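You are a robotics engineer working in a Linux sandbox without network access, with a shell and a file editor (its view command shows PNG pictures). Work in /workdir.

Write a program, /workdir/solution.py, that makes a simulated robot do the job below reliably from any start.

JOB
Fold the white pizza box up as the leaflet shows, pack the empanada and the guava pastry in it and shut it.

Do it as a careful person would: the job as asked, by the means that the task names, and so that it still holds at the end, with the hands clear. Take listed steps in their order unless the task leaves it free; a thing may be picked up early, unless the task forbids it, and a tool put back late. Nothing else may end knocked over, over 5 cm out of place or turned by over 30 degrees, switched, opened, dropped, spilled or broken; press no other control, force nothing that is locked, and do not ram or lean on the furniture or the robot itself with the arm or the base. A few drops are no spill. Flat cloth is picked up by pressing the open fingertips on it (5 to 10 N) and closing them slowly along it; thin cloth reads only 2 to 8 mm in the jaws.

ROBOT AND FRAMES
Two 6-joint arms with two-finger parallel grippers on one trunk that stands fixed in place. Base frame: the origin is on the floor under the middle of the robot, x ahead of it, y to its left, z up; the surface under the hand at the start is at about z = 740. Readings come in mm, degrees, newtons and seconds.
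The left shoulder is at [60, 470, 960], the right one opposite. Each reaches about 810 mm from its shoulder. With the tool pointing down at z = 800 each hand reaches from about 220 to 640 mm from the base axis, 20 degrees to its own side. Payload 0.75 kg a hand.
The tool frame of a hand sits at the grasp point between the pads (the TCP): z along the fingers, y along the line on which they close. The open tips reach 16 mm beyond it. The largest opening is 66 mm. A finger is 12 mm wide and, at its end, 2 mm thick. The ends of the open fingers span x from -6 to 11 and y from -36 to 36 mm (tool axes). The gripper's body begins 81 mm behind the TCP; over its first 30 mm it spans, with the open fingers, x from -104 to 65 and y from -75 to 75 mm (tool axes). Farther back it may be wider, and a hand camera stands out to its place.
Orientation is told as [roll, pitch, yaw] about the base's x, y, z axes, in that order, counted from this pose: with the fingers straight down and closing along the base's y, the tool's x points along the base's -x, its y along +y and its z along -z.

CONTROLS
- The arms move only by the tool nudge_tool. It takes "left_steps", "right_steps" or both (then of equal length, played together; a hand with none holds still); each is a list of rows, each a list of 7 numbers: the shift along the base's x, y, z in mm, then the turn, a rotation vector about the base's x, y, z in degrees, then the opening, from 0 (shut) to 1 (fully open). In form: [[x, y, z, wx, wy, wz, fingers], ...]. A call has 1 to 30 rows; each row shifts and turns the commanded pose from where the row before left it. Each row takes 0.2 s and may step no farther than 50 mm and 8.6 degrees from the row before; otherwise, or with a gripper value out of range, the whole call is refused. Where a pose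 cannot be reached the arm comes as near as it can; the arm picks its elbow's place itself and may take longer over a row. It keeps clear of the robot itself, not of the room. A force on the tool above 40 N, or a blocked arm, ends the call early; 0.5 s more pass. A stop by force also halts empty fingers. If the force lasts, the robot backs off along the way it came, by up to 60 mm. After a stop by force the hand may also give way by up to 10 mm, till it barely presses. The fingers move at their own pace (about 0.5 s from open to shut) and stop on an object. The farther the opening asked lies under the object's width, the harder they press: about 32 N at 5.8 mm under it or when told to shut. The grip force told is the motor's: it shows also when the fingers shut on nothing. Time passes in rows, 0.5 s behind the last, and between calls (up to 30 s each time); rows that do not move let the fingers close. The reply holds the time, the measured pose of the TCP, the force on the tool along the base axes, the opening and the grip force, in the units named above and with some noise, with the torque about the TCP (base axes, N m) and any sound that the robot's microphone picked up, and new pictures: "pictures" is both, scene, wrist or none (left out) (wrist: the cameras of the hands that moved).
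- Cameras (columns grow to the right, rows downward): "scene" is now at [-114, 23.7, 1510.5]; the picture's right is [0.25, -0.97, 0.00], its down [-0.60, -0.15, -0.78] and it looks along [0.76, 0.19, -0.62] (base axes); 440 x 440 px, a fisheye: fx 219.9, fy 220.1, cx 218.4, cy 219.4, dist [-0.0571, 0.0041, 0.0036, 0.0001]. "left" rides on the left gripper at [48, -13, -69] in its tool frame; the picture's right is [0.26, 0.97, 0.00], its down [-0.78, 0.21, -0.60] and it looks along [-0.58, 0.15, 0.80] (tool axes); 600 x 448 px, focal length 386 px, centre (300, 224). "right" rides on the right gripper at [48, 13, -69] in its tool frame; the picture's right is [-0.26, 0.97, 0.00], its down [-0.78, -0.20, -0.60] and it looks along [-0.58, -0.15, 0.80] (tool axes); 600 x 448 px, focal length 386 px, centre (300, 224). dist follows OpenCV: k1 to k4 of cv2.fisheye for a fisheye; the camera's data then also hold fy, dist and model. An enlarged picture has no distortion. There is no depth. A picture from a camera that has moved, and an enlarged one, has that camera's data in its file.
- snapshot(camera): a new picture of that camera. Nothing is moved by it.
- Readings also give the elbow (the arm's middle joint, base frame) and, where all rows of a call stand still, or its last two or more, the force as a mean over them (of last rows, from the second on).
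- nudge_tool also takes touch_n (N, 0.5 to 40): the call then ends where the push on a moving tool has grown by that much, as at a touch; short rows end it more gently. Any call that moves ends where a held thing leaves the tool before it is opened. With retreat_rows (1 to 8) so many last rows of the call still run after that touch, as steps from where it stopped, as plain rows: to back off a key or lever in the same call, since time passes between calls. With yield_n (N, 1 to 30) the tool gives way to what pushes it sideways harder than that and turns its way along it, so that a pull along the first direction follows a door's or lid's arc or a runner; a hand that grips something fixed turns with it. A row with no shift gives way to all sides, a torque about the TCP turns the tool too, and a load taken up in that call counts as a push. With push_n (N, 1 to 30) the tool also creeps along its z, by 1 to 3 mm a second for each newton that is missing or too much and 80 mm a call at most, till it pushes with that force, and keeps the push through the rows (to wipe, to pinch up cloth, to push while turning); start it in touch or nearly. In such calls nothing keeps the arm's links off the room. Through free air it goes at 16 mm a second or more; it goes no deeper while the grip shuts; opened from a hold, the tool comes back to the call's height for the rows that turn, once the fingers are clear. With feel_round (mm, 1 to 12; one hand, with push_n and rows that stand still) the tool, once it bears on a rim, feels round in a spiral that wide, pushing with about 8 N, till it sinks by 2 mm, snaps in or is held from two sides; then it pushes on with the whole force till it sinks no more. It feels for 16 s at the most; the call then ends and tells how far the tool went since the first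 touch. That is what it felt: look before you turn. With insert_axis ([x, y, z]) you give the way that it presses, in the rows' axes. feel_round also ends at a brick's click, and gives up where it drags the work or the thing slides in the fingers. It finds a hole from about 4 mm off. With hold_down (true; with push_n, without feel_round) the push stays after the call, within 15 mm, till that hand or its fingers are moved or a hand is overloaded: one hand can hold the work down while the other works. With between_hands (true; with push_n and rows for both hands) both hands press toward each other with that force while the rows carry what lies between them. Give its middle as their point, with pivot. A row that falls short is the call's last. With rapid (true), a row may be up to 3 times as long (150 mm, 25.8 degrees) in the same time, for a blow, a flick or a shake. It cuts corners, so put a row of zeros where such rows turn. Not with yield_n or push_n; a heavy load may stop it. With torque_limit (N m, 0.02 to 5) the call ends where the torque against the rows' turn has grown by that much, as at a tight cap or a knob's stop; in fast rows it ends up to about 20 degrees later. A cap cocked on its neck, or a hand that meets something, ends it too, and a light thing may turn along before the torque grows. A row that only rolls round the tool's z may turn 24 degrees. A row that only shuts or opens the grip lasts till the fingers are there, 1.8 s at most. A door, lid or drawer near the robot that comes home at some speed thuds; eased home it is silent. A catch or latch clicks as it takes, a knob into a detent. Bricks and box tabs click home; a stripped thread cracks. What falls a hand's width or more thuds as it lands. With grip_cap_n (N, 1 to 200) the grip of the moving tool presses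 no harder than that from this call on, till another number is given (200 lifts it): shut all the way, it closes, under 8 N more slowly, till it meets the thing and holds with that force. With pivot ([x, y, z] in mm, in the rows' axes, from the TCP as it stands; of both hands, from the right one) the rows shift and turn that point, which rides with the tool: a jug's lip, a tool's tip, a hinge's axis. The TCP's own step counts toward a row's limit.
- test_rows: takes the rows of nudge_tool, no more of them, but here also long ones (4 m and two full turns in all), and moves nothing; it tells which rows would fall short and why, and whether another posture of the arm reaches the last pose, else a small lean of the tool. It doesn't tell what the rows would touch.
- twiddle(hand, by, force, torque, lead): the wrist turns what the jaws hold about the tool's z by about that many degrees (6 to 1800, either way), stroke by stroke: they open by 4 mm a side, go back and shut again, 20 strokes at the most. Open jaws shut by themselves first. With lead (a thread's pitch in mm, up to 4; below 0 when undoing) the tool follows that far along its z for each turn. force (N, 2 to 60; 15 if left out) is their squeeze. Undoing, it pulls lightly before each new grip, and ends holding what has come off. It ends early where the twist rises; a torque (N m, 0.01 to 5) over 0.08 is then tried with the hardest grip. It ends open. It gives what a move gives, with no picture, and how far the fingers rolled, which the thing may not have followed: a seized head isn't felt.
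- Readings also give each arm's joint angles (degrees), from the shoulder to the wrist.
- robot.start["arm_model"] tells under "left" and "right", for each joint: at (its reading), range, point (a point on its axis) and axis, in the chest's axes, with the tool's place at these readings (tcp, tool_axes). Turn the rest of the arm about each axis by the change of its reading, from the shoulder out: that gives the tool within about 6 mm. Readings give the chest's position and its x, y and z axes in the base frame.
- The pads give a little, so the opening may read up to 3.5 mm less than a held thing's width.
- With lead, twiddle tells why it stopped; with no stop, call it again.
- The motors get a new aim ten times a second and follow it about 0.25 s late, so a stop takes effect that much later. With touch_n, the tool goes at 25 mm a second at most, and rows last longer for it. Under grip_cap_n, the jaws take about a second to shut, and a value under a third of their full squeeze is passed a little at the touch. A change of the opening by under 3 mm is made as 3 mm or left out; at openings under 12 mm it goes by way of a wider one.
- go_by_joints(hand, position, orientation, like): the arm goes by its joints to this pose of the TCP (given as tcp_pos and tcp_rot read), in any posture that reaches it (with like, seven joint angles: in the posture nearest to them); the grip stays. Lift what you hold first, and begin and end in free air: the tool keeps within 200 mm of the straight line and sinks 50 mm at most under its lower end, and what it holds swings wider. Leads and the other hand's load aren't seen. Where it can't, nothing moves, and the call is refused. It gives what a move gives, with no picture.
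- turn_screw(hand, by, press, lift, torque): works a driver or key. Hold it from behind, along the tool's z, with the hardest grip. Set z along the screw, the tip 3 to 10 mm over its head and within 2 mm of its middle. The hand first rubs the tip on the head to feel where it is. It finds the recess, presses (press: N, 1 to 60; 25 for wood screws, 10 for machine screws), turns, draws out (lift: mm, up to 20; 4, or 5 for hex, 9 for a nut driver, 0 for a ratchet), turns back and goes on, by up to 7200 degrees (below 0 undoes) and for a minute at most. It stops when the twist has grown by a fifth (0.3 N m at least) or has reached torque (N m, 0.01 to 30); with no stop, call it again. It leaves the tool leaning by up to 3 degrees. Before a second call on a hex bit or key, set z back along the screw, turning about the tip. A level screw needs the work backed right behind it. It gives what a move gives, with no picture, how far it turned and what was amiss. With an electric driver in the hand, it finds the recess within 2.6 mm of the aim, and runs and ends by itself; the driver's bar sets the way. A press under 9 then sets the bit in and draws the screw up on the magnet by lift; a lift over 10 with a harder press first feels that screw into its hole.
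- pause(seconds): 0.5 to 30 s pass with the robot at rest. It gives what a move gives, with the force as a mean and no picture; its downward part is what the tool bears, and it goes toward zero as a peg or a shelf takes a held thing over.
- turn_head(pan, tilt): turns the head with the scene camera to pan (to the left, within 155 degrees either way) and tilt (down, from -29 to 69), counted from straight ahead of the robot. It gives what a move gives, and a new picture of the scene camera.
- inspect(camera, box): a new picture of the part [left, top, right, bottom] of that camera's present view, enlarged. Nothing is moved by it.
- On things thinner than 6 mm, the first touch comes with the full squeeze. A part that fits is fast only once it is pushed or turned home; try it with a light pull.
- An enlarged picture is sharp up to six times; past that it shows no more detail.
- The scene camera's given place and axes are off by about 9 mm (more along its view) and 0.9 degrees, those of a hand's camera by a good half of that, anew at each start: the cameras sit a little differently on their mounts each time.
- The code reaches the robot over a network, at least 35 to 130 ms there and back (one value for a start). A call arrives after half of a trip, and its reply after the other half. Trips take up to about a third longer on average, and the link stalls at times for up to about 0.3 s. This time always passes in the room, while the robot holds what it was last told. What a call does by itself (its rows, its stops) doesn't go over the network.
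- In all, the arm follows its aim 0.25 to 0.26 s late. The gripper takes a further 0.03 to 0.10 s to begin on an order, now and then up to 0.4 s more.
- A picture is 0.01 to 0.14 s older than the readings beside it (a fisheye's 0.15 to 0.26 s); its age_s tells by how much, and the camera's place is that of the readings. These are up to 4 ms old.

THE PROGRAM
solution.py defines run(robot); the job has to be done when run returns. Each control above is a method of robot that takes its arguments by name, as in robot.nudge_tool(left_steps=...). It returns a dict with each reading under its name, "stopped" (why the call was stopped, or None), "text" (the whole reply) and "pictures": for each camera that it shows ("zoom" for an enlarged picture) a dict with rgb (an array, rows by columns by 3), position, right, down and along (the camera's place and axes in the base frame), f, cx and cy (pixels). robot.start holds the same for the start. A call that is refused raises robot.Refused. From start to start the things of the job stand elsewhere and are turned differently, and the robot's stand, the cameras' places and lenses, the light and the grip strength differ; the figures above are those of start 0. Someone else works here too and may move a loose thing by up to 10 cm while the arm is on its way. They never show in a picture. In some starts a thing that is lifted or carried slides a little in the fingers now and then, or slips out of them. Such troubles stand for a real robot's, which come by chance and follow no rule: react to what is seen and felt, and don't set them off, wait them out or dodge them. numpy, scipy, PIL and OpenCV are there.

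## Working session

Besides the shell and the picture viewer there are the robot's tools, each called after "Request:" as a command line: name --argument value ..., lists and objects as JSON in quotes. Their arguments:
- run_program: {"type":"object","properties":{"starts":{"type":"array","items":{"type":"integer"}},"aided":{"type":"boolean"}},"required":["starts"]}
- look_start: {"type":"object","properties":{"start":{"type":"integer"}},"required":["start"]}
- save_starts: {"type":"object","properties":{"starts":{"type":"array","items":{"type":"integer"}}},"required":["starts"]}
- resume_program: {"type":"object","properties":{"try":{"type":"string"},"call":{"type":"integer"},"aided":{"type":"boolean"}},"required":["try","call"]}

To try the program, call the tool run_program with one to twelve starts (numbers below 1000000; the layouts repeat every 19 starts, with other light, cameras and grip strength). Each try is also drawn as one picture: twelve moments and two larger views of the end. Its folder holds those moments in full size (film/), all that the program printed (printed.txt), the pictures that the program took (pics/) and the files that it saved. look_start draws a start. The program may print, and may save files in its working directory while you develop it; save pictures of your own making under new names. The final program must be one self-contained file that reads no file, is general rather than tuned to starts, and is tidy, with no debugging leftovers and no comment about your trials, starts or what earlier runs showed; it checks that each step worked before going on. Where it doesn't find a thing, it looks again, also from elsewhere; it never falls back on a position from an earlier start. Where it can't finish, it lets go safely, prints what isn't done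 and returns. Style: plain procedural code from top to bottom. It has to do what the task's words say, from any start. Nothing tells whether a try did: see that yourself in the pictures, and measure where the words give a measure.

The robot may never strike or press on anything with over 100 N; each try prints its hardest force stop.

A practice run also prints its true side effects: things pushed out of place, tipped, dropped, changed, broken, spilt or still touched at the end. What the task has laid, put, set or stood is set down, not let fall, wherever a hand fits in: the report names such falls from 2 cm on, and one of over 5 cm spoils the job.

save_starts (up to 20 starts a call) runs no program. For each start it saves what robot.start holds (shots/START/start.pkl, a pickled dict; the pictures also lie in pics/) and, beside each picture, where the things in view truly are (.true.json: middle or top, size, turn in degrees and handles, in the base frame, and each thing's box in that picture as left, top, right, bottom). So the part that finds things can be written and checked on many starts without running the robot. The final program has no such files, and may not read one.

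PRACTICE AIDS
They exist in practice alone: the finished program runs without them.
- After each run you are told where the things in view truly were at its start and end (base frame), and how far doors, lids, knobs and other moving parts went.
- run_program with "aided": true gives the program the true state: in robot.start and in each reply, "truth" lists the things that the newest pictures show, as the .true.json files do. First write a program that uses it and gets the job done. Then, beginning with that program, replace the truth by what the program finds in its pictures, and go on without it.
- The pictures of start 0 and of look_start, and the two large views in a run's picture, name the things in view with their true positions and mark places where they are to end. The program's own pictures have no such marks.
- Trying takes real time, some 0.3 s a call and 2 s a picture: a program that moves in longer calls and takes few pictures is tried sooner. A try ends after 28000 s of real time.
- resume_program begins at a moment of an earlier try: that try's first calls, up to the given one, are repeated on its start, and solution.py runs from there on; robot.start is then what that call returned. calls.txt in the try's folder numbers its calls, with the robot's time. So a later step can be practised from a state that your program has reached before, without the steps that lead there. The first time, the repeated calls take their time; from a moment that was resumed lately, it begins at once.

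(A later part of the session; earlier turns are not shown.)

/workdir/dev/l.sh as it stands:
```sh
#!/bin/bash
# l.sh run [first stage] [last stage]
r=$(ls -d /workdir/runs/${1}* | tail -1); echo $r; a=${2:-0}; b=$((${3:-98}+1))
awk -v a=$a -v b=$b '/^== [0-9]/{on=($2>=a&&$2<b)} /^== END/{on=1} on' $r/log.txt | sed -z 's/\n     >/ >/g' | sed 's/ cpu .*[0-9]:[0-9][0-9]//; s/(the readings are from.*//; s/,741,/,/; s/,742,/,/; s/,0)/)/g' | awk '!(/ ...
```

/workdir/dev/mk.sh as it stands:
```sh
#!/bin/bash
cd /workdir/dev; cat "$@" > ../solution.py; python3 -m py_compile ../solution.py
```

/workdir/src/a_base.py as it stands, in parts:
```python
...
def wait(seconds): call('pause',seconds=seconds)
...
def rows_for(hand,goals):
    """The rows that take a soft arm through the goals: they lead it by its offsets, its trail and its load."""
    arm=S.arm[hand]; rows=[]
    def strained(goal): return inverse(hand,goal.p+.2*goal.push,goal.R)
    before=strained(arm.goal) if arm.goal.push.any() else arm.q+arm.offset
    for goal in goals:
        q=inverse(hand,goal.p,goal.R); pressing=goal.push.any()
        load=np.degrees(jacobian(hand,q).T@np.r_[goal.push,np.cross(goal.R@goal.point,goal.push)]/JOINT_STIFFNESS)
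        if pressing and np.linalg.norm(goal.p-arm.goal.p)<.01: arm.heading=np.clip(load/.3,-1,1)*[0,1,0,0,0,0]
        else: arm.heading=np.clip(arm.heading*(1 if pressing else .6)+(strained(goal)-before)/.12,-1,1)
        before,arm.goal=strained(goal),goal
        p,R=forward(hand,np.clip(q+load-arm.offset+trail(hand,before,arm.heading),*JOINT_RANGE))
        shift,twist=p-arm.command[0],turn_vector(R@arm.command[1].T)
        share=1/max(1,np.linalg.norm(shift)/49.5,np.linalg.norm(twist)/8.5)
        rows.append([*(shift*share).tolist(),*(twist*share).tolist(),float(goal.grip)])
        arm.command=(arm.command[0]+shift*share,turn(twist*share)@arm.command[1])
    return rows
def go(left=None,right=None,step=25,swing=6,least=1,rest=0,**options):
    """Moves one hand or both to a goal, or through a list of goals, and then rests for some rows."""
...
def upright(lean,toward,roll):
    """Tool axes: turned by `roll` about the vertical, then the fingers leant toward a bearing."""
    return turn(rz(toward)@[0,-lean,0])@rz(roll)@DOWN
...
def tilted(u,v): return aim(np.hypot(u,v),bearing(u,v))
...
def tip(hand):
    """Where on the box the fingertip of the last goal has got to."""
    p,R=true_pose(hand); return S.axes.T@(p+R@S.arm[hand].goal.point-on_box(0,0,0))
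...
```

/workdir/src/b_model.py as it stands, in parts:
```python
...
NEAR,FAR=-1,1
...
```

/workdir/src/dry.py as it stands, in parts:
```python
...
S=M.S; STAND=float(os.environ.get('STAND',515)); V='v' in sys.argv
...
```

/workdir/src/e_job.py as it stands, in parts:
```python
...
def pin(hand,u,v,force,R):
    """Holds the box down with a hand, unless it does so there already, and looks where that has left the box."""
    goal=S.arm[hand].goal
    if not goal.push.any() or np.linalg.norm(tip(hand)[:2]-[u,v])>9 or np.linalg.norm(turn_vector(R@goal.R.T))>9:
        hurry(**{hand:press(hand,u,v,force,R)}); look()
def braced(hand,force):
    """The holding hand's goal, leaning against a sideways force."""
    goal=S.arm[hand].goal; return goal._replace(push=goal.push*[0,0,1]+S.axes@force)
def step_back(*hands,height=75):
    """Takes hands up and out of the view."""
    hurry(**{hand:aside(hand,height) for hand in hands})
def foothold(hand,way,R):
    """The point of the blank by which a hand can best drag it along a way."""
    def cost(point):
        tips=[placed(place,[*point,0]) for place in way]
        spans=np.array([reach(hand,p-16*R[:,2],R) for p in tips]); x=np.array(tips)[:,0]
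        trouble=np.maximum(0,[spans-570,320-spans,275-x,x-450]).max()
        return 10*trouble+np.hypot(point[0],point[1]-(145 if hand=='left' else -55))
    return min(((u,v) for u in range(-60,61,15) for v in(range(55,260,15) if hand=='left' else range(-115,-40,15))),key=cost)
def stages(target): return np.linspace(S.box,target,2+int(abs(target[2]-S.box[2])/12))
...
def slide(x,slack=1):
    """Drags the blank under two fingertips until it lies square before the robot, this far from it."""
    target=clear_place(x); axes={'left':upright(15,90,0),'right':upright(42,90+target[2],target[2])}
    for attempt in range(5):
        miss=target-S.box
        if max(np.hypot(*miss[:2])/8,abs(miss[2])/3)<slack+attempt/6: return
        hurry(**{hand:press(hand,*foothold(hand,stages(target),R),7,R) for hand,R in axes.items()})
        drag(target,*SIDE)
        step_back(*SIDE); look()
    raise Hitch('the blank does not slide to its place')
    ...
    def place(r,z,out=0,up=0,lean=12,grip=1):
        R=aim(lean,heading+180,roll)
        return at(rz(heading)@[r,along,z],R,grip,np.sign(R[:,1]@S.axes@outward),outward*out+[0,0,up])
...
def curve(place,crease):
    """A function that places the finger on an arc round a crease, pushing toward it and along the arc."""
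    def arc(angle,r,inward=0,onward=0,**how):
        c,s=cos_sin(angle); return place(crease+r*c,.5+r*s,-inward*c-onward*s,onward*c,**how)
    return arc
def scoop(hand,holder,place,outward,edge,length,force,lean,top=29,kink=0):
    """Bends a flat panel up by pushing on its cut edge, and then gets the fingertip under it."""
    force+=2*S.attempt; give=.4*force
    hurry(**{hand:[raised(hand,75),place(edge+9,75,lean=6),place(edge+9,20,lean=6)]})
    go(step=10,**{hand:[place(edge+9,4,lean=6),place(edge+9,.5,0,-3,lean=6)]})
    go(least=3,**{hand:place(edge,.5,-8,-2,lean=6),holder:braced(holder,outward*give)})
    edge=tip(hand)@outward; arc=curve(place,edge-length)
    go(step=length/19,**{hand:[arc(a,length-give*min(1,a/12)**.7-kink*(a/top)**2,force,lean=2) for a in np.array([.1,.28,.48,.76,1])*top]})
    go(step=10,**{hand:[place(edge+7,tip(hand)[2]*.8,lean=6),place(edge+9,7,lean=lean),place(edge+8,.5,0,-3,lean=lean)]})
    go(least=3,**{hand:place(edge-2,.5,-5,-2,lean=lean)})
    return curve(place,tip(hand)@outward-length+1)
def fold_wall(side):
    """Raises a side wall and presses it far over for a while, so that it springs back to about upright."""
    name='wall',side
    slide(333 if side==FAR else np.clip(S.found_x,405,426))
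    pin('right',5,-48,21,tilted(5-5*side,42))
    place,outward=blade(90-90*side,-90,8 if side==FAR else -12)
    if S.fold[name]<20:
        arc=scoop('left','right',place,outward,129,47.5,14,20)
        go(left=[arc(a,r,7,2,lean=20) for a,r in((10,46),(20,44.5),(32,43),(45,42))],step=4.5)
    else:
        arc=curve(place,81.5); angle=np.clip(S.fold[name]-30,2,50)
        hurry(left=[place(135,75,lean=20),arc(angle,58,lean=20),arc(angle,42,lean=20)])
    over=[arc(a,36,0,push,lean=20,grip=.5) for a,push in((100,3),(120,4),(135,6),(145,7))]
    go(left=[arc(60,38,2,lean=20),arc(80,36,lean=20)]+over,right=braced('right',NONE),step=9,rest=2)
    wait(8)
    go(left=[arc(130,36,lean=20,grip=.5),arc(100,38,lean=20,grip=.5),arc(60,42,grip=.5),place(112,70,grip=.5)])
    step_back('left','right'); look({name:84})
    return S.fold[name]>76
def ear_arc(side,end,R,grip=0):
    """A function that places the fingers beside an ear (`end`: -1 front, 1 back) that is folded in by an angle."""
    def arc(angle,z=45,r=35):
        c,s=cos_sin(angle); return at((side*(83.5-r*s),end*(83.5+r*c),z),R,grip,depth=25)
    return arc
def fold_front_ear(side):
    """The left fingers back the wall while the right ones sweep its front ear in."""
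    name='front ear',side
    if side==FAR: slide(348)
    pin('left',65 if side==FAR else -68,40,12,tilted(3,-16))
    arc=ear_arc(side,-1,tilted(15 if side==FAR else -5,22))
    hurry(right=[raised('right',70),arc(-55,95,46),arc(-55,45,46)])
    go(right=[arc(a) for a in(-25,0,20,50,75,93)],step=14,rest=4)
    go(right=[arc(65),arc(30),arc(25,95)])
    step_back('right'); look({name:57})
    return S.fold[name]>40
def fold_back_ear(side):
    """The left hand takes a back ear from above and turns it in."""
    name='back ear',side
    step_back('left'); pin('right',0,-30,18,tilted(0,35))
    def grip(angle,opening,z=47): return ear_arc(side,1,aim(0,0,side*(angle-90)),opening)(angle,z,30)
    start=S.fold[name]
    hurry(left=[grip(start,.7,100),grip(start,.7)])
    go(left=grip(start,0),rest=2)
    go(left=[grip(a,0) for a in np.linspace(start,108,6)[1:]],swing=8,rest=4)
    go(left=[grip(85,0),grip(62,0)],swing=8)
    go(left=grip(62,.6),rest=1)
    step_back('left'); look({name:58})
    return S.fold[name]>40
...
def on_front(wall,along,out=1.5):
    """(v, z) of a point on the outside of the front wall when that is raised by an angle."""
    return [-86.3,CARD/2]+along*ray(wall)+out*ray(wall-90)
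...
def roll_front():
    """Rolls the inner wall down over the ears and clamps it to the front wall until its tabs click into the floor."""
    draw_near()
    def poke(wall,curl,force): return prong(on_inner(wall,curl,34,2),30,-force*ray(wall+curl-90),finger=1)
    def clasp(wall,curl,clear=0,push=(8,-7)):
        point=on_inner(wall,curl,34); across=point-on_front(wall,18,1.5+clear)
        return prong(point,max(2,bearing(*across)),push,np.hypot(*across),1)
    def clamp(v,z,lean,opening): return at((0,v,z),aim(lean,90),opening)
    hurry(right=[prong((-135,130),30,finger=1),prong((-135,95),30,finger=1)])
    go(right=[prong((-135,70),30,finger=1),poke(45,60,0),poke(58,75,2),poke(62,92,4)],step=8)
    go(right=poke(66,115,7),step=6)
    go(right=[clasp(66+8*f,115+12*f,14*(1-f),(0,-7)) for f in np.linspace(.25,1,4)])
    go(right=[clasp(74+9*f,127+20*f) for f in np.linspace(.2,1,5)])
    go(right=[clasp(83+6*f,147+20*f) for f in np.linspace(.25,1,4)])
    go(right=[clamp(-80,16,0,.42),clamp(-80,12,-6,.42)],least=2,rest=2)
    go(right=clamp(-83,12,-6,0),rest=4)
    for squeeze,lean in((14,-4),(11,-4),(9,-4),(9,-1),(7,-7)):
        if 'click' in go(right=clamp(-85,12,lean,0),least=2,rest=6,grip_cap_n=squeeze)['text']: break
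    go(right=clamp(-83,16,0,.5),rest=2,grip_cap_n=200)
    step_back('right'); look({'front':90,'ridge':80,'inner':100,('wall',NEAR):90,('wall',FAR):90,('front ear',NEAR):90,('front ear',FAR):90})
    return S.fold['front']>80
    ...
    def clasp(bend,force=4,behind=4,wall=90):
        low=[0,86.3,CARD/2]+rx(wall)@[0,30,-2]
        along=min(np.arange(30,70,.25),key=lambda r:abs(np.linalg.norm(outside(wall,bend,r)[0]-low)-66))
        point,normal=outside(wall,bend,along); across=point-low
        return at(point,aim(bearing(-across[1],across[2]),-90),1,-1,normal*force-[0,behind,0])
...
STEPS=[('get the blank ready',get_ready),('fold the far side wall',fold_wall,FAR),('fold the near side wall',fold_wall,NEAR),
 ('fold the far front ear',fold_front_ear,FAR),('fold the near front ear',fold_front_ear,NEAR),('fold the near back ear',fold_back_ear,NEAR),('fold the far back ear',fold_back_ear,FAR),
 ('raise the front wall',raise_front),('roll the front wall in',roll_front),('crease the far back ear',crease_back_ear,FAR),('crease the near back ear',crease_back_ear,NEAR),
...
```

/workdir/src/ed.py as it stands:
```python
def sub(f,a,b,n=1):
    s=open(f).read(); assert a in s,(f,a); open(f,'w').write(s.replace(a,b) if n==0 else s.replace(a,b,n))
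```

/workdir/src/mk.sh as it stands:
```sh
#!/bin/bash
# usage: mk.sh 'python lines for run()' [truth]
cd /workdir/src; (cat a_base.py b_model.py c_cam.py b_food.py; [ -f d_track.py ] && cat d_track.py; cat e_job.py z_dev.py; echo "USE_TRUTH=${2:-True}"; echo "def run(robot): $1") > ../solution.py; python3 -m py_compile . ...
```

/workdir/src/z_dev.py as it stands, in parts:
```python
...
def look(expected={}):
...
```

```bash
cd /workdir; dev/l.sh 069_start14 3 5 | grep -v "slide:8\|drag:1\|slide:6"| head -20; dev/l.sh 069_start11 3 8 | grep -v "slide:8\|drag:1\|slide:6"
```

```text
/workdir/runs/069_start14
== 3 fold the far front ear call 65 t 134.30
68 drag:9 l -1,149,4 e 0,2,-0 F 10,-4,3 w0/22
68 drag:9 r 1,-54,3 e -0,1,-1 F 10,9,0 w0/22 > box=(353,164,-3)
73 pin:4 l 63,39,4 e -2,-1,1 F -6,4,23 w0/22
75 fold_front_e:6 r 121,-111,43 e -0,-2,-2 F -2,-2,3 w0/22
76 fold_front_e:7 r 50,-82,43 e 2,-0,-2 F -7,-17,3 w0/22 > RS=84 RFE=112
77 fold_front_e:8 r 68,-115,95 e -1,0,-0 F -0,-0,-7 w0/22 > RS=80 RFE=57
78 fold_front_e:9 r 4,-530,180 e -1,0,1 F 8,4,-2 w0/22
== 4 fold the near front ear call 79 t 162.00
80 pin:4 l -71,41,-3 e -3,1,-5 F -0,0,4 w0/22 > LS=81 box=(341,163,760,-4,24)
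82 fold_front_e:6 r -124,-114,43 e -3,-4,-2 F -3,-11,3 w0/22
83 fold_front_e:7 r -49,-82,45 e -1,-0,-0 F -7,-13,2 w0/22 > box=(339,164,760,-4,25)
84 fold_front_e:8 r -69,-114,96 e -1,2,1 F -0,-1,-5 w0/22
85 fold_front_e:9 r 13,-530,180 e -0,3,1 F 8,4,-1 w0/22
RETRY fold the near front ear
88 fold_front_e:6 r -123,-113,43 e -1,-3,-2 F -1,-6,4 w0/22
89 fold_front_e:7 r -48,-82,45 e 1,-0,-0 F -5,-14,2 w0/22
90 fold_front_e:8 r -68,-114,94 e 1,1,-1 F 0,-1,-7 w0/22 > box=(337,165,760,-4,27)
91 fold_front_e:9 r 17,-534,180 e -0,-0,1 F 8,4,-2 w0/22
/workdir/runs/069_start11
== 3 fold the far front ear call 57 t 124.00
60 drag:9 l -4,147,2 e -2,1,0 F 10,-4,1 w0/24
60 drag:9 r 0,-55,3 e 1,-0,0 F 10,6,0 w0/24 > box=(356,145,0)
65 pin:4 l 62,39,1 e -3,-1,-2 F -2,3,20 w0/24
67 fold_front_e:6 r 118,-112,37 e -3,-2,-8 F -12,-12,3 w0/23
68 fold_front_e:7 r 49,-84,42 e 1,-2,-3 F -8,-14,3 w0/24 > RS=85 RFE=113
69 fold_front_e:8 r 69,-115,97 e -0,1,2 F -2,-1,-6 w0/24 > RS=80 RFE=58
70 fold_front_e:9 r -20,-515,183 e -1,0,4 F 7,3,-1 w0/23
== 4 fold the near front ear call 71 t 151.90
72 pin:4 l -72,42,2 e -4,2,-1 F -4,7,16 w0/24 > LS=78
74 fold_front_e:6 r -120,-109,41 e 1,1,-4 F -1,-4,3 w0/23
75 fold_front_e:7 r -49,-83,42 e -1,-1,-3 F -6,-14,3 w0/24 > LFE=115
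76 fold_front_e:8 r -69,-113,98 e -0,2,3 F 2,3,-6 w0/24 > LFE=59
77 fold_front_e:9 r -21,-515,179 e -1,2,0 F 8,2,-2 w0/23
== 5 fold the near back ear call 78 t 166.90
79 fold_back_ea:3 l -2,231,180 e -0,-2,-2 F 0,-1,-6 w0/24 > box=(350,147,1)
80 pin:4 r 1,-30,2 e 1,0,-1 F 4,3,24 w0/24
82 fold_back_ea:6 l -91,111,48 e -3,-2,1 F 1,-2,4 w47/0
83 fold_back_ea:7 l -87,111,47 e 0,-2,0 F 1,1,8 w2/30 > LS=87
84 fold_back_ea:8 l -54,73,47 e 1,-1,0 F -2,5,2 w2/30 > LS=89 LBE=108
85 fold_back_ea:9 l -56,97,48 e 1,-1,1 F 9,-9,-8 w2/30 > LBE=61
86 fold_back_ea:10 l -58,97,48 e -1,-0,1 F -0,1,3 w40/0 > LS=86 LBE=56
87 fold_back_ea:11 l -11,289,197 e 1,-0,-2 F 0,-0,-6 w40/0
== 6 fold the far back ear call 88 t 188.70
89 fold_back_ea:3 l -11,289,200 e 1,0,1 F 2,0,-4 w40/0
90 fold_back_ea:6 l 82,113,47 e -2,-0,-0 F 1,-1,3 w46/0
91 fold_back_ea:7 l 82,113,45 e -2,-0,-2 F -9,4,1 w2/30 > RS=90
92 fold_back_ea:8 l 52,73,45 e -3,-1,-2 F -7,5,1 w2/30 > RBE=108 box=(350,149,1)
93 fold_back_ea:9 l 54,97,45 e -3,-1,-2 F 4,-5,-8 w2/30 > RBE=62
94 fold_back_ea:10 l 57,98,47 e 0,0,-0 F -1,0,-5 w40/0 > RS=83 RBE=55
95 fold_back_ea:11 l -12,289,200 e -0,-3,1 F 9,-2,-1 w40/0
== 7 raise the front wall call 96 t 205.10
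97 raise_front:2 r -24,-517,157 e 1,2,3 F 8,4,-2 w0/24 > box=(346,141,0)
98 pin:4 l -5,44,1 e -5,2,-2 F -7,6,21 w0/23
100 scoop:3 r 0,-195,19 e 0,-0,-1 F 2,3,3 w66/0
101 scoop:4 r 0,-195,-1 e 0,-0,-2 F -3,-4,8 w66/0
102 scoop:5 l -1,52,1 e -4,2,-2 F -6,12,24 w0/23
102 scoop:5 r -3,-186,-1 e -3,0,-2 F -5,-15,4 w66/0
103 scoop:7 r -8,-152,53 e -8,9,2 F -9,-15,1 w66/0 > WT=8 IW=5
104 scoop:8 r 3,-191,0 e 3,3,-0 F 2,1,5 w66/0
105 scoop:9 r -1,-182,0 e -1,2,-0 F -6,-10,4 w66/0 > box=(348,139,0)
106 raise_front:5 l 1,51,1 e -3,0,-2 F -8,7,26 w0/23
106 raise_front:5 r -0,-135,54 e -0,3,5 F -0,-7,-3 w66/0 > FW=14 WT=58 IW=21
107 raise_front:6 r -1,-112,44 e -1,3,3 F 6,9,-3 w66/0 > LS=84 LFE=64 RFE=65 FW=9 WT=98 IW=19
108 raise_front:7 r 1,-134,0 e 1,-3,-2 F -7,-14,6 w66/0 > LFE=59 RFE=58 FW=4 WT=52 IW=8
109 raise_front:8 r 1,-91,43 e 1,1,-1 F -7,-13,3 w66/0 > LS=70 RS=68 LFE=96 RFE=97 FW=86 WT=42
110 raise_front:9 r 2,-149,102 e 2,1,2 F -0,-1,-6 w66/0 > LFE=65 RFE=63 FW=40
111 raise_front:10 r -19,-543,153 e 1,2,-1 F 8,3,-2 w66/0
== 8 roll the front wall in call 112 t 243.70
113 pin:4 l -4,44,1 e -4,2,-2 F -8,8,22 w0/24
115 drag:9 l -3,43,1 e -1,0,0 F -4,14,21 w0/24 > LFE=60 RFE=59 FW=35 box=(333,89,0)
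119 roll_front:8 r 3,-137,96 e 3,-2,1 F 2,1,3 w66/0
120 roll_front:9 r -1,-75,67 e -1,3,0 F -5,-8,8 w66/0 > LS=73 RS=72 LFE=84 RFE=85 FW=60 WT=74 IW=12 box=(331,89,0)
121 roll_front:10 r -1,-66,51 e -1,2,-1 F -5,-5,11 w66/0 > LS=90 RS=90 LFE=88 RFE=88 WT=93 IW=18
122 roll_front:11 r 1,-63,48 e 1,-0,7 F -12,-22,23 w40/8 > LFE=104 RFE=104 FW=66 WT=82 IW=32 box=(333,91,0)
123 roll_front:12 r 3,-57,44 e 3,6,17 F -9,-24,22 w35/17 > LS=92 RS=92 LFE=108 RFE=108 FW=78 WT=42 IW=76 box=(334,93,1)
124 roll_front:13 r 3,-59,43 e 3,12,25 F -7,-20,24 w30/30 > FW=86 WT=-3 IW=119
125 roll_front:14 r 2,-67,44 e 2,13,32 F -10,-17,24 w32/14 > WT=8 IW=109
126 roll_front:15 r 3,-67,44 e 3,16,32 F 4,14,30 w31/26 > FW=88
127 roll_front:17 r 2,-68,43 e 2,17,31 F 8,19,12 w30/14 > RS=88 RFE=89 WT=13 IW=105
128 roll_front:17 r 2,-68,43 e 2,17,31 F 2,11,23 w30/12 > WT=14
129 roll_front:17 r 3,-68,42 e 3,17,30 F 1,8,20 w31/10 > WT=18 IW=101
130 roll_front:17 r 2,-68,42 e 2,17,30 F 6,18,11 w30/9 > LFE=106 WT=20 IW=100
131 roll_front:17 r 2,-68,43 e 2,17,31 F -6,-7,19 w31/8 > WT=22
132 roll_front:18 r 2,-70,37 e 2,13,21 F 7,18,5 w34/3 > LFE=100 FW=86 WT=32 IW=94
133 roll_front:19 r -3,-460,160 e 2,-1,6 F 7,3,-2 w33/0 > LS=84 RS=82 LFE=82 RFE=80 FW=48 WT=28 IW=62 box=(333,91,1)
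RETRY roll the front wall in
136 roll_front:8 r -2,-136,95 e -2,-1,-0 F 2,1,3 w66/0
137 roll_front:9 r -2,-78,61 e -2,-0,-6 F -6,-8,4 w66/0 > FW=51 WT=37 IW=71
138 roll_front:10 r -2,-66,52 e -2,3,-0 F -4,-4,10 w66/0 > LS=86 RS=86 LFE=86 RFE=92 FW=62 IW=78
139 roll_front:11 r -1,-63,44 e -1,-0,3 F -10,-16,20 w40/11 > LS=91 RS=91 LFE=95 RFE=95 FW=69 WT=26 IW=96
140 roll_front:12 r 0,-58,38 e 0,6,11 F -7,-19,18 w36/26 > LFE=97 RFE=97 FW=81 WT=5 IW=119 box=(334,93,1)
141 roll_front:13 r 0,-60,31 e 0,11,13 F -1,-6,15 w32/29 > FW=88 IW=125
142 roll_front:14 r -0,-70,27 e -0,10,15 F -8,-9,11 w29/8 > FW=91 WT=27 IW=114
143 roll_front:15 r 0,-81,15 e 0,2,3 F 6,14,10 w9/30 > LFE=90 RFE=90 WT=60 IW=120
144 roll_front:17 r 0,-81,15 e 0,4,3 F 8,17,-3 w9/15
145 roll_front:17 r -0,-81,15 e -0,4,3 F 0,3,-2 w9/12
146 roll_front:17 r -1,-82,15 e -1,3,3 F -6,-10,3 w9/10 > box=(333,91,1)
147 roll_front:17 r -1,-82,15 e -1,3,3 F 8,17,-5 w9/9
148 roll_front:17 r -1,-83,15 e -1,2,3 F -8,-14,5 w10/7
149 roll_front:18 r -2,-81,15 e -2,2,-1 F 8,18,-4 w33/1 > FW=88 WT=53 IW=105
150 roll_front:19 r -9,-459,156 e -0,3,2 F 8,4,-2 w33/0 > LS=84 RS=82 LFE=83 RFE=81 FW=50 WT=28 IW=70
FAILED roll the front wall in
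```

```bash
cd /workdir/src; python3 - <<'E'
from ed import sub
sub('a_base.py',"np.clip(load/.3,-1,1)*[0,1,0,0,0,0]","np.clip(load/.3,-1,1)")
sub('e_job.py',"pin('right',5,-48,21,","pin('right',5,-48,20,")
sub('e_job.py',"""    go(least=3,**{hand:place(edge,.5,-8,-2,lean=6),holder:braced(holder,outward*give)})
    edge=tip(hand)@outward; arc=curve(place,edge-length)
    go(step=length/19,**{hand:[arc(a,length-give*min(1,a/12)**.7-kink*(a/top)**2,force,lean=2) for a in np.array([.1,.28,.48,.76,1])*top]})
""","""    go(least=3,**{hand:[place(edge,.5,-5,-2,lean=6),place(edge-give,.5,-force,-2,lean=4)],holder:braced(holder,outward*give)})
    arc=curve(place,edge-give-length)
    go(step=length/19,**{hand:[arc(a,length-2*min(1,a/12)-kink*(a/top)**2,force,min(1,a/14)*170/length,lean=2) for a in np.array([.1,.28,.48,.76,1])*top]})
""")
sub('e_job.py',"""    if side==FAR: slide(348)
""","""    if side==FAR: slide(340)
""")
sub('e_job.py',"""    arc=ear_arc(side,-1,tilted(15 if side==FAR else -5,22))""","""    arc=ear_arc(side,-1,tilted(15 if side==FAR else 0,22))""")
sub('e_job.py',"""(-25,0,20,50,75,93)],step=14,rest=4)
    go(right=[arc(65),arc(30),arc(25,95)])
    step_back('right'); look({name:57})
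    return S.fold[name]>40""","""(-25,0,20,50,75,95,112)],step=14,rest=2)
    wait(5)
    go(right=[arc(90),arc(65),arc(40),arc(40,95)])
    step_back('left','right'); look({name:78})
    return S.fold[name]>60""")
sub('e_job.py',"('fold the far front ear',fold_front_ear,FAR),('fold the near front ear',fold_front_ear,NEAR)","('fold the near front ear',fold_front_ear,NEAR),('fold the far front ear',fold_front_ear,FAR)")
sub('e_job.py',"""poke(58,75,2),poke(62,92,4)],step=8)
    go(right=poke(66,115,7),step=6)
    go(right=[clasp(66+8*f,115+12*f,14*(1-f),(0,-7)) for f in np.linspace(.25,1,4)])
    go(right=[clasp(74+9*f,127+20*f) for f in np.linspace(.2,1,5)])
    go(right=[clasp(83+6*f,147+20*f) for f in np.linspace(.25,1,4)])
""","""poke(58,72,2),poke(68,82,3)],step=8)
    go(right=[clasp(70+16*f,84+4*f,12*(1-f),(3*f,-3)) for f in np.linspace(.25,1,4)],least=2)
    go(right=[clasp(86+2*f,88+22*f,0,(4,-4-3*f)) for f in np.linspace(.25,1,4)])
    go(right=[clasp(88,110+25*f,0,(4,-7)) for f in np.linspace(.2,1,5)])
    go(right=[clasp(88+f,135+32*f) for f in np.linspace(.2,1,5)])
""")
sub('e_job.py',"""    step_back('left'); pin('right',0,-30,18,tilted(0,35))""","""    pin('right',0,-30,18,tilted(0,35))""")
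E
./mk.sh 'dev_run(robot,0,17)'; for s in 14; do STAND=560 python3 dry.py 1 8 $s | grep -v "FLAP[01]!\|IW[0-2]!\|LID0!\|gap 1[012]\|crease_b\|command 6[678]\|S[23]!" | cut -c1-200; done;  python3 dry.py 8 8 v 9 | cut -c1-200; ./mk.sh 'dev_run(robot,0,17)'
```

```text
   place [333 170   0]
   place [333 170   0]
   place [426. 170.   0.]
 93.8 fold_wall:13    n10  gap  9! | l r365-388 pl66 st168 lo92 999 q[ 49 28 112 -30 31 -17] | r r566-566 pl166 st78 lo20 999 q[53 64 53 37 27 25]
   place [340 170   0]
131.0 slide:6         n20  gap 99  | l r329-429 pl177 st74 lo72 999 q[ 30 35 102 -17 52 41] | r r325-568 pl151 st73 lo25 LFE5! q[51 64 52 44 37 22]
135.6 drag:9          n9   gap 99  | l r353-425 pl94 st74 lo72 RBE2! q[ 37 27 120 -17 44 50] | r r519-568 pl79 st73 lo25 RFE1! q[59 54 73 56 25 13]
138.0 drag:12         n2   gap 99  | l r349-351 pl89 st163 lo72 999 q[ 37 26 121 -17 43 51] | r r516-517 pl74 st162 lo25 LFE1! q[59 54 75 56 24 12]
139.0 drag:13         n1   gap 99  | l r353-353 pl94 st160 lo72 999 q[ 37 27 120 -17 44 50] | r r519-519 pl79 st159 lo25 LFE5! q[59 54 73 56 25 13]
163.8 pin:4           n20  gap 99  | r r325-564 pl94 st149 lo39 RFE2! q[60 62 54 29 37 41]
245.8 roll_front:10   n11  gap 87  | r r411-436 pl87 st160 lo36 IW4! q[ 50 39 100 88 28 -28]
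start 14 time 263
== 8 roll the front wall in t=232
231.8 drag:9          n6   gap 99  | l r332-361 pl82 st117 lo56 RBE16 q[ 43 30 118 56 20 -9]
233.6 drag:12         n2   gap 99  | l r363-364 pl81 st125 lo56 RBE24 q[ 43 30 117 55 20 -7]
234.6 drag:13         n1   gap 99  | l r361-361 pl82 st124 lo56 RBE23 q[ 43 30 118 56 20 -9]
235.4 roll_front:8    n9   gap 99  | r r330-408 pl103 st161 lo125 999 q[ 46 24 108 41 32 14]
237.8 roll_front:9    n14  gap 95  | r r400-446 pl92 st139 lo100 999 q[52 34 96 37 31 22]
241.2 roll_front:10   n11  gap 87  | r r411-436 pl87 st115 lo36 IW4! q[ 50 39 100 88 28 -28]
244.0 roll_front:11   n4   gap 77  | r r440-464 pl87 st122 lo56 IW1! q[53 40 91 44 28 18]
245.4 roll_front:12   n5   gap 52  | r r471-502 pl88 st127 lo76 IW2! q[57 44 79 15 42 47]
247.0 roll_front:13   n5   gap 24  | r r514-549 pl87 st132 lo96 IW1! q[60 52 62 1 64 59]
248.6 roll_front:14   n4   gap 11! | r r551-574 pl87 st129 lo87 IW1! q[61 59 49 -3 77 62]
250.4 roll_front:15   n1   gap 13  | r r571-571 pl87 st129 lo87 IW15 q[61 59 50 -3 76 62]
252.0 roll_front:17   n2   gap 16  | r r563-567 pl87 st129 lo88 IW10 q[61 56 55 -2 72 61]
254.2 roll_front:18   n1   gap 25  | r r551-551 pl87 st132 lo94 IW2! q[60 53 60 0 66 60]
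255.4 roll_front:19   n12  gap 32  | r r325-556 pl93 st146 lo124 IW12 q[ 20 -6 127  0 59 20]
start 9 time 258
```

```bash
cd /workdir/src; python3 - <<'E'
from ed import sub
sub('e_job.py',"across=point-on_front(wall,18,1.5+clear)","across=point-on_front(wall,np.interp(curl,[88,135],[28,18]),1.5+clear)")
sub('e_job.py',"pin('right',0,-30,18,tilted(0,35))","pin('right',0,-128,15,tilted(0,25))")
sub('e_job.py',"upright(42,90+target[2],target[2])","upright(25,90+target[2],target[2])")
sub('e_job.py',"(145 if hand=='left' else -55)","(130 if hand=='left' else -130)")
sub('e_job.py',"range(55,260,15) if hand=='left' else range(-115,-40,15)","range(10,260,15) if hand=='left' else(-160,-145,-130)")
E
./mk.sh 'dev_run(robot,0,17)'; for s in 14; do STAND=560 python3 dry.py 0 8 $s | grep -v "FLAP[01]!\|IW[0-4]!\|LID0!\|gap 1[012]\|crease_b\|command 6[678]\|S[23]!" | cut -c1-200; done;  python3 dry.py 0 0 1 2 3 4 5 6 7 8 10 11 12 13 15 16 17 18 | grep -v "^start\|place"| cut -c1-220; ./mk.sh 'dev_run(robot,0,17)'
```

```text
   place [333 170   0]
   place [333 170   0]
   place [426. 170.   0.]
 92.6 fold_wall:13    n10  gap  9! | l r365-388 pl66 st168 lo92 999 q[ 49 28 112 -30 31 -17] | r r566-566 pl166 st78 lo20 999 q[53 64 53 37 27 25]
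   place [340 170   0]
134.0 drag:9          n9   gap 99  | l r363-433 pl94 st74 lo72 RBE2! q[ 39 28 118 -17 45 51] | r r506-559 pl94 st69 lo59 RFE16 q[56 48 78 24 35 38]
246.8 roll_front:12   n5   gap 52  | r r485-502 pl88 st176 lo88 IW5! q[57 44 79 15 42 47]
start 14 time 260
```

Request:
run_program --starts '[9,4,7,14]' --aided true

```text
start 9: the program ran to its end; ended at 336 s after 162 calls; force stops 1, the hardest at 40 N; side effects: takeout is still touched; picture: runs/070_start9/film.png
truly, at the start (base frame, mm): white pizza box middle [366.0, 150.0, 741.0], turned -13.0 degrees; empanada middle [306.0, -184.0, 755.0], turned -84.0 degrees; white pizza box inside top [367.0, 152.0, 743.0], turned -13.0 degrees; guava pastry middle [406.0, -183.0, 755.0], turned -94.0 degrees; small baking sheet middle [356.0, -184.0, 744.0], turned -90.0 degrees; white pizza box inner wall middle [330.0, -11.0, 741.0], turned to 0.0 degrees (shut 90.0, open 0.0); white pizza box wall top middle [336.0, 16.0, 741.0], turned to -0.0 degrees (shut 90.0, open 0.0); white pizza box front wall middle [342.0, 42.0, 741.0], turned to -0.0 degrees (shut 90.0, open 0.0); white pizza box right front ear middle [444.0, 17.0, 741.0], turned to -0.0 degrees (shut 90.0, open 0.0); white pizza box left side middle [263.0, 174.0, 741.0], turned to 0.0 degrees (shut 90.0, open 0.0); white pizza box left front ear middle [239.0, 64.0, 741.0], turned to -0.0 degrees (shut 90.0, open 0.0); white pizza box back wall middle [391.0, 258.0, 741.0], turned to -0.0 degrees (shut 90.0, open 0.0); white pizza box right side middle [469.0, 127.0, 741.0], turned to 0.0 degrees (shut 90.0, open 0.0); white pizza box left back ear middle [288.0, 281.0, 741.0], turned to 0.0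 degrees (shut 90.0, open 0.0); white pizza box right back ear middle [494.0, 235.0, 741.0], turned to 0.0 degrees (shut 90.0, open 0.0); white pizza box lid middle [414.0, 361.0, 741.0], turned to 0.0 degrees (shut 90.0, open 0.0)
truly, at the end (base frame, mm): white pizza box middle [336.0, 89.0, 741.0], turned 0.0 degrees; empanada middle [306.0, -184.0, 755.0], turned -84.0 degrees; white pizza box inside top [336.0, 90.0, 743.0], turned 0.0 degrees; guava pastry middle [406.0, -183.0, 755.0], turned -94.0 degrees; white pizza box back wall middle [336.0, 199.0, 741.0], turned to 0.0 degrees (shut 90.0, open 0.0); white pizza box right back ear middle [399.0, 188.0, 768.0], turned to 54.9 degrees (shut 90.0, open 0.0); white pizza box left back ear middle [274.0, 187.0, 767.0], turned to 54.7 degrees (shut 90.0, open 0.0); white pizza box right side middle [421.0, 89.0, 765.0], turned to 81.7 degrees (shut 90.0, open 0.0); white pizza box left side middle [252.0, 88.0, 766.0], turned to 84.8 degrees (shut 90.0, open 0.0); white pizza box left front ear middle [281.0, 2.0, 768.0], turned to 83.3 degrees (shut 90.0, open 0.0); white pizza box inner wall middle [336.0, -5.0, 795.0], turned to 58.9 degrees (shut 90.0, open 0.0); white pizza box right front ear middle [393.0, 1.0, 769.0], turned to 80.8 degrees (shut 90.0, open 0.0); white pizza box front wall middle [336.0, -13.0, 760.0], turned to 51.6 degrees (shut 90.0, open 0.0); white pizza box lid middle [335.0, 305.0, 741.0], turned to -0.0 degrees (shut 90.0, open 0.0); white pizza box wall top middle [336.0, -27.0, 783.0], turned to 46.6 degrees (shut 90.0, open 0.0); white pizza box right lid wing middle [431.0, 308.0, 742.0], turned to 0.4 degrees (shut 90.0, open 0.0)
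truly, parts that move: white pizza box inner wall turns from 90 (shut) to 0 (open) degrees: 0 at the start, 0 to 105.2 on the way, 58.9 at the end; white pizza box wall top turns from 90 (shut) to 0 (open) degrees: -0 at the start, -0 to 88.7 on the way, 46.6 at the end; white pizza box front wall turns from 90 (shut) to 0 (open) degrees: -0 at the start, -0.4 to 91.1 on the way, 51.6 at the end; white pizza box right front ear turns from 90 (shut) to 0 (open) degrees: -0 at the start, -7.4 to 132.9 on the way, 80.8 at the end; white pizza box left side turns from 90 (shut) to 0 (open) degrees: 0 at the start, 0 to 143.9 on the way, 84.8 at the end; white pizza box left front ear turns from 90 (shut) to 0 (open) degrees: -0 at the start, -21.6 to 128.1 on the way, 83.3 at the end; white pizza box back wall turns from 90 (shut) to 0 (open) degrees: -0 at the start, -0.6 to 0.3 on the way, 0 at the end; white pizza box right side turns from 90 (shut) to 0 (open) degrees: 0 at the start, 0 to 138.1 on the way, 81.7 at the end

start 4: the program ran to its end; ended at 303 s after 141 calls; force stops 0; side effects: takeout is still touched; picture: runs/070_start4/film.png
truly, at the start (base frame, mm): white pizza box middle [292.0, 44.0, 741.0], turned 35.0 degrees; empanada middle [334.0, -317.0, 755.0], turned -65.0 degrees; white pizza box inside top [291.0, 45.0, 743.0], turned 35.0 degrees; guava pastry middle [428.0, -285.0, 755.0], turned -75.0 degrees; white pizza box front wall middle [356.0, -47.0, 741.0], turned to -0.0 degrees (shut 90.0, open 0.0); white pizza box wall top middle [371.0, -69.0, 741.0], turned to -0.0 degrees (shut 90.0, open 0.0); white pizza box right front ear middle [443.0, 13.0, 741.0], turned to -0.0 degrees (shut 90.0,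 open 0.0); white pizza box inner wall middle [387.0, -91.0, 741.0], turned to -0.0 degrees (shut 90.0, open 0.0); white pizza box right side middle [379.0, 105.0, 741.0], turned to -0.0 degrees (shut 90.0, open 0.0); white pizza box left front ear middle [270.0, -109.0, 741.0], turned to -0.0 degrees (shut 90.0, open 0.0); white pizza box left side middle [206.0, -17.0, 741.0], turned to 0.0 degrees (shut 90.0, open 0.0); white pizza box back wall middle [228.0, 135.0, 741.0], turned to -0.0 degrees (shut 90.0, open 0.0); pizza box leaflet middle [629.0, 5.0, 873.0], turned -92.0 degrees; white pizza box right back ear middle [315.0, 195.0, 741.0], turned to 0.0 degrees (shut 90.0, open 0.0); small baking sheet middle [381.0, -301.0, 744.0], turned -71.0 degrees; white pizza box lid middle [168.0, 221.0, 741.0], turned to -0.0 degrees (shut 90.0, open 0.0)
truly, at the end (base frame, mm): white pizza box middle [343.0, 143.0, 741.0], turned -2.0 degrees; empanada middle [334.0, -317.0, 755.0], turned -65.0 degrees; white pizza box inside top [343.0, 144.0, 743.0], turned -2.0 degrees; guava pastry middle [428.0, -285.0, 755.0], turned -75.0 degrees; white pizza box back wall middle [347.0, 253.0, 742.0], turned to 0.3 degrees (shut 90.0, open 0.0); white pizza box right back ear middle [412.0, 239.0, 770.0], turned to 55.3 degrees (shut 90.0, open 0.0); white pizza box left back ear middle [281.0, 244.0, 770.0], turned to 55.7 degrees (shut 90.0, open 0.0); white pizza box right side middle [430.0, 139.0, 765.0], turned to 76.7 degrees (shut 90.0, open 0.0); white pizza box left side middle [256.0, 146.0, 765.0], turned to 76.1 degrees (shut 90.0, open 0.0); white pizza box right front ear middle [399.0, 51.0, 771.0], turned to 78.1 degrees (shut 90.0, open 0.0); white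 pizza box left front ear middle [280.0, 54.0, 772.0], turned to 74.2 degrees (shut 90.0, open 0.0); white pizza box front wall middle [339.0, 38.0, 757.0], turned to 39.5 degrees (shut 90.0, open 0.0); white pizza box lid middle [351.0, 359.0, 742.0], turned to -0.3 degrees (shut 90.0, open 0.0); white pizza box wall top middle [338.0, 17.0, 775.0], turned to 13.9 degrees (shut 90.0, open 0.0); white pizza box right lid wing middle [447.0, 358.0, 742.0], turned to 0.6 degrees (shut 90.0, open 0.0); white pizza box left lid wing middle [256.0, 366.0, 742.0], turned to 0.2 degrees (shut 90.0, open 0.0)
truly, parts that move: white pizza box front wall turns from 90 (shut) to 0 (open) degrees: -0 at the start, -0.2 to 83.8 on the way, 39.5 at the end; white pizza box wall top turns from 90 (shut) to 0 (open) degrees: -0 at the start, -0 to 32.8 on the way, 13.9 at the end; white pizza box right front ear turns from 90 (shut) to 0 (open) degrees: -0 at the start, -11.4 to 134.5 on the way, 78.1 at the end; white pizza box inner wall turns from 90 (shut) to 0 (open) degrees: -0 at the start, -0 to 23.2 on the way, 9.1 at the end; white pizza box right side turns from 90 (shut) to 0 (open) degrees: -0 at the start, -0 to 140 on the way, 76.7 at the end; white pizza box left front ear turns from 90 (shut) to 0 (open) degrees: -0 at the start, -29.9 to 128.4 on the way, 74.2 at the end; white pizza box left side turns from 90 (shut) to 0 (open) degrees: 0 at the start, 0 to 147.2 on the way, 76.1 at the end; white pizza box back wall turns from 90 (shut) to 0 (open) degrees: -0 at the start, -0.1 to 0.3 on the way, 0.3 at the end

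start 7: the program ran to its end; ended at 385 s after 179 calls; force stops 0; side effects: takeout is still touched; picture: runs/070_start7/film.png
truly, at the start (base frame, mm): white pizza box middle [339.0, 181.0, 741.0], turned -19.0 degrees; empanada middle [492.0, -68.0, 755.0], turned 139.0 degrees; white pizza box inside top [339.0, 183.0, 743.0], turned -19.0 degrees; guava pastry middle [418.0, -136.0, 755.0], turned 129.0 degrees; white pizza box right back ear middle [474.0, 251.0, 741.0], turned to 0.0 degrees (shut 90.0, open 0.0); white pizza box back wall middle [375.0, 286.0, 741.0], turned to -0.0 degrees (shut 90.0, open 0.0); white pizza box right lid wing middle [501.0, 357.0, 741.0], turned to 0.0 degrees (shut 90.0, open 0.0); white pizza box lid middle [409.0, 386.0, 741.0], turned to 0.0 degrees (shut 90.0, open 0.0); white pizza box right side middle [439.0, 147.0, 741.0], turned to 0.0 degrees (shut 90.0, open 0.0); pizza box leaflet middle [710.0, 271.0, 873.0], turned -90.0 degrees; white pizza box left back ear middle [275.0, 320.0, 741.0], turned to 0.0 degrees (shut 90.0, open 0.0); white pizza box left lid wing middle [320.0, 420.0, 741.0], turned to 0.0 degrees (shut 90.0, open 0.0); white pizza box lid flap middle [442.0, 481.0, 741.0], turned to 0.0 degrees (shut 90.0, open 0.0); white pizza box left side middle [239.0, 216.0, 741.0], turned to 0.0 degrees (shut 90.0, open 0.0); white pizza box right front ear middle [402.0, 41.0, 741.0], turned to -0.0 degrees (shut 90.0, open 0.0); white pizza box front wall middle [303.0, 77.0, 741.0], turned to -0.0 degrees (shut 90.0, open 0.0)
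truly, at the end (base frame, mm): white pizza box middle [336.0, 85.0, 741.0], turned -6.0 degrees; empanada middle [492.0, -68.0, 755.0], turned 138.0 degrees; white pizza box inside top [336.0, 87.0, 743.0], turned -6.0 degrees; guava pastry middle [418.0, -136.0, 755.0], turned 128.0 degrees; white pizza box back wall middle [348.0, 195.0, 741.0], turned to 0.0 degrees (shut 90.0, open 0.0); white pizza box right back ear middle [409.0, 176.0, 768.0], turned to 55.5 degrees (shut 90.0, open 0.0); white pizza box left back ear middle [286.0, 190.0, 767.0], turned to 54.9 degrees (shut 90.0, open 0.0); white pizza box right side middle [420.0, 76.0, 765.0], turned to 82.9 degrees (shut 90.0, open 0.0); white pizza box left side middle [253.0, 94.0, 766.0], turned to 85.9 degrees (shut 90.0, open 0.0); white pizza box right front ear middle [382.0, -8.0, 769.0], turned to 81.6 degrees (shut 90.0, open 0.0); white pizza box left front ear middle [273.0, 5.0, 768.0], turned to 84.0 degrees (shut 90.0, open 0.0); white pizza box inner wall middle [326.0, -10.0, 795.0], turned to 70.9 degrees (shut 90.0, open 0.0); white pizza box front wall middle [325.0, -16.0, 760.0], turned to 51.2 degrees (shut 90.0, open 0.0); white pizza box lid middle [359.0, 300.0, 741.0], turned to -0.0 degrees (shut 90.0, open 0.0); white pizza box wall top middle [324.0, -31.0, 782.0], turned to 34.0 degrees (shut 90.0, open 0.0); white pizza box right lid wing middle [455.0, 293.0, 742.0], turned to 0.4 degrees (shut 90.0, open 0.0)
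truly, parts that move: white pizza box right back ear turns from 90 (shut) to 0 (open) degrees: 0 at the start, -11.2 to 108.8 on the way, 55.5 at the end; white pizza box back wall turns from 90 (shut) to 0 (open) degrees: -0 at the start, -0.4 to 0.3 on the way, 0 at the end; white pizza box right lid wing turns from 90 (shut) to 0 (open) degrees: 0 at the start, 0 to 0.4 on the way, 0.4 at the end; white pizza box lid turns from 90 (shut) to 0 (open) degrees: 0 at the start, -0.3 to 0.1 on the way, -0 at the end; white pizza box right side turns from 90 (shut) to 0 (open) degrees: 0 at the start, 0 to 139.9 on the way, 82.9 at the end; white pizza box left back ear turns from 90 (shut) to 0 (open) degrees: 0 at the start, -26.5 to 107.6 on the way, 54.9 at the end; white pizza box left lid wing turns from 90 (shut) to 0 (open) degrees: 0 at the start, 0 to 0.2 on the way, 0.2 at the end; white pizza box lid flap turns from 90 (shut) to 0 (open) degrees: 0 at the start, 0 to 0 on the way, 0 at the end

start 14: the program ran to its end; ended at 328 s after 158 calls; force stops 2, the hardest at 40 N; side effects: none; picture: runs/070_start14/film.png
truly, at the start (base frame, mm): white pizza box middle [499.0, 170.0, 741.0], turned -13.0 degrees; empanada middle [415.0, -122.0, 755.0], turned -108.0 degrees; white pizza box inside top [500.0, 172.0, 743.0], turned -13.0 degrees; guava pastry middle [506.0, -162.0, 755.0], turned -118.0 degrees; white pizza box left side middle [397.0, 194.0, 741.0], turned to 0.0 degrees (shut 90.0, open 0.0); white pizza box left back ear middle [422.0, 301.0, 741.0], turned to 0.0 degrees (shut 90.0, open 0.0); white pizza box left front ear middle [371.0, 85.0, 741.0], turned to -0.0 degrees (shut 90.0, open 0.0);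 white pizza box back wall middle [525.0, 278.0, 741.0], turned to -0.0 degrees (shut 90.0, open 0.0); white pizza box front wall middle [474.0, 62.0, 741.0], turned to -0.0 degrees (shut 90.0, open 0.0); white pizza box wall top middle [468.0, 35.0, 741.0], turned to -0.0 degrees (shut 90.0, open 0.0); white pizza box left lid wing middle [457.0, 405.0, 741.0], turned to 0.0 degrees (shut 90.0, open 0.0); white pizza box inner wall middle [461.0, 9.0, 741.0], turned to 0.0 degrees (shut 90.0, open 0.0); white pizza box right side middle [602.0, 146.0, 741.0], turned to 0.0 degrees (shut 90.0, open 0.0); small baking sheet middle [460.0, -142.0, 744.0], turned -114.0 degrees; white pizza box lid middle [549.0, 380.0, 741.0], turned to 0.0 degrees (shut 90.0, open 0.0); white pizza box right back ear middle [627.0, 253.0, 741.0], turned to 0.0 degrees (shut 90.0, open 0.0)
truly, at the end (base frame, mm): white pizza box middle [341.0, 168.0, 741.0], turned -1.0 degrees; empanada middle [409.0, -140.0, 755.0], turned -102.0 degrees; white pizza box inside top [341.0, 170.0, 743.0], turned -1.0 degrees; guava pastry middle [503.0, -171.0, 755.0], turned -111.0 degrees; white pizza box right back ear middle [406.0, 266.0, 769.0], turned to 54.8 degrees (shut 90.0, open 0.0); white pizza box left back ear middle [281.0, 268.0, 767.0], turned to 55.0 degrees (shut 90.0, open 0.0); white pizza box lid middle [344.0, 384.0, 741.0], turned to 0.0 degrees (shut 90.0, open 0.0); white pizza box back wall middle [343.0, 279.0, 741.0], turned to -0.0 degrees (shut 90.0, open 0.0); white pizza box left lid wing middle [249.0, 389.0, 742.0], turned to 0.3 degrees (shut 90.0, open 0.0); white pizza box right lid wing middle [440.0, 386.0, 742.0], turned to 0.4 degrees (shut 90.0, open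 0.0); small baking sheet middle [456.0, -156.0, 744.0], turned -107.0 degrees; white pizza box lid flap middle [346.0, 485.0, 742.0], turned to 0.0 degrees (shut 90.0, open 0.0); white pizza box left side middle [258.0, 170.0, 766.0], turned to 85.5 degrees (shut 90.0, open 0.0); white pizza box right side middle [426.0, 167.0, 765.0], turned to 81.1 degrees (shut 90.0, open 0.0); white pizza box right front ear middle [396.0, 78.0, 770.0], turned to 77.7 degrees (shut 90.0, open 0.0); white pizza box left front ear middle [284.0, 77.0, 768.0], turned to 72.1 degrees (shut 90.0, open 0.0)
truly, parts that move: white pizza box left side turns from 90 (shut) to 0 (open) degrees: 0 at the start, -5.1 to 144.6 on the way, 85.5 at the end; white pizza box left back ear turns from 90 (shut) to 0 (open) degrees: 0 at the start, -23.4 to 107.7 on the way, 55 at the end; white pizza box left front ear turns from 90 (shut) to 0 (open) degrees: -0 at the start, -23.4 to 125.5 on the way, 72.1 at the end; white pizza box back wall turns from 90 (shut) to 0 (open) degrees: -0 at the start, -0.3 to 0.6 on the way, -0 at the end; white pizza box front wall turns from 90 (shut) to 0 (open) degrees: -0 at the start, -2.7 to 15.4 on the way, 1.5 at the end; white pizza box wall top turns from 90 (shut) to 0 (open) degrees: -0 at the start, -0 to 18.6 on the way, 6.5 at the end; white pizza box left lid wing turns from 90 (shut) to 0 (open) degrees: 0 at the start, 0 to 0.3 on the way, 0.3 at the end; white pizza box inner wall turns from 90 (shut) to 0 (open) degrees: 0 at the start, 0 to 110.1 on the way, 60.7 at the end
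```

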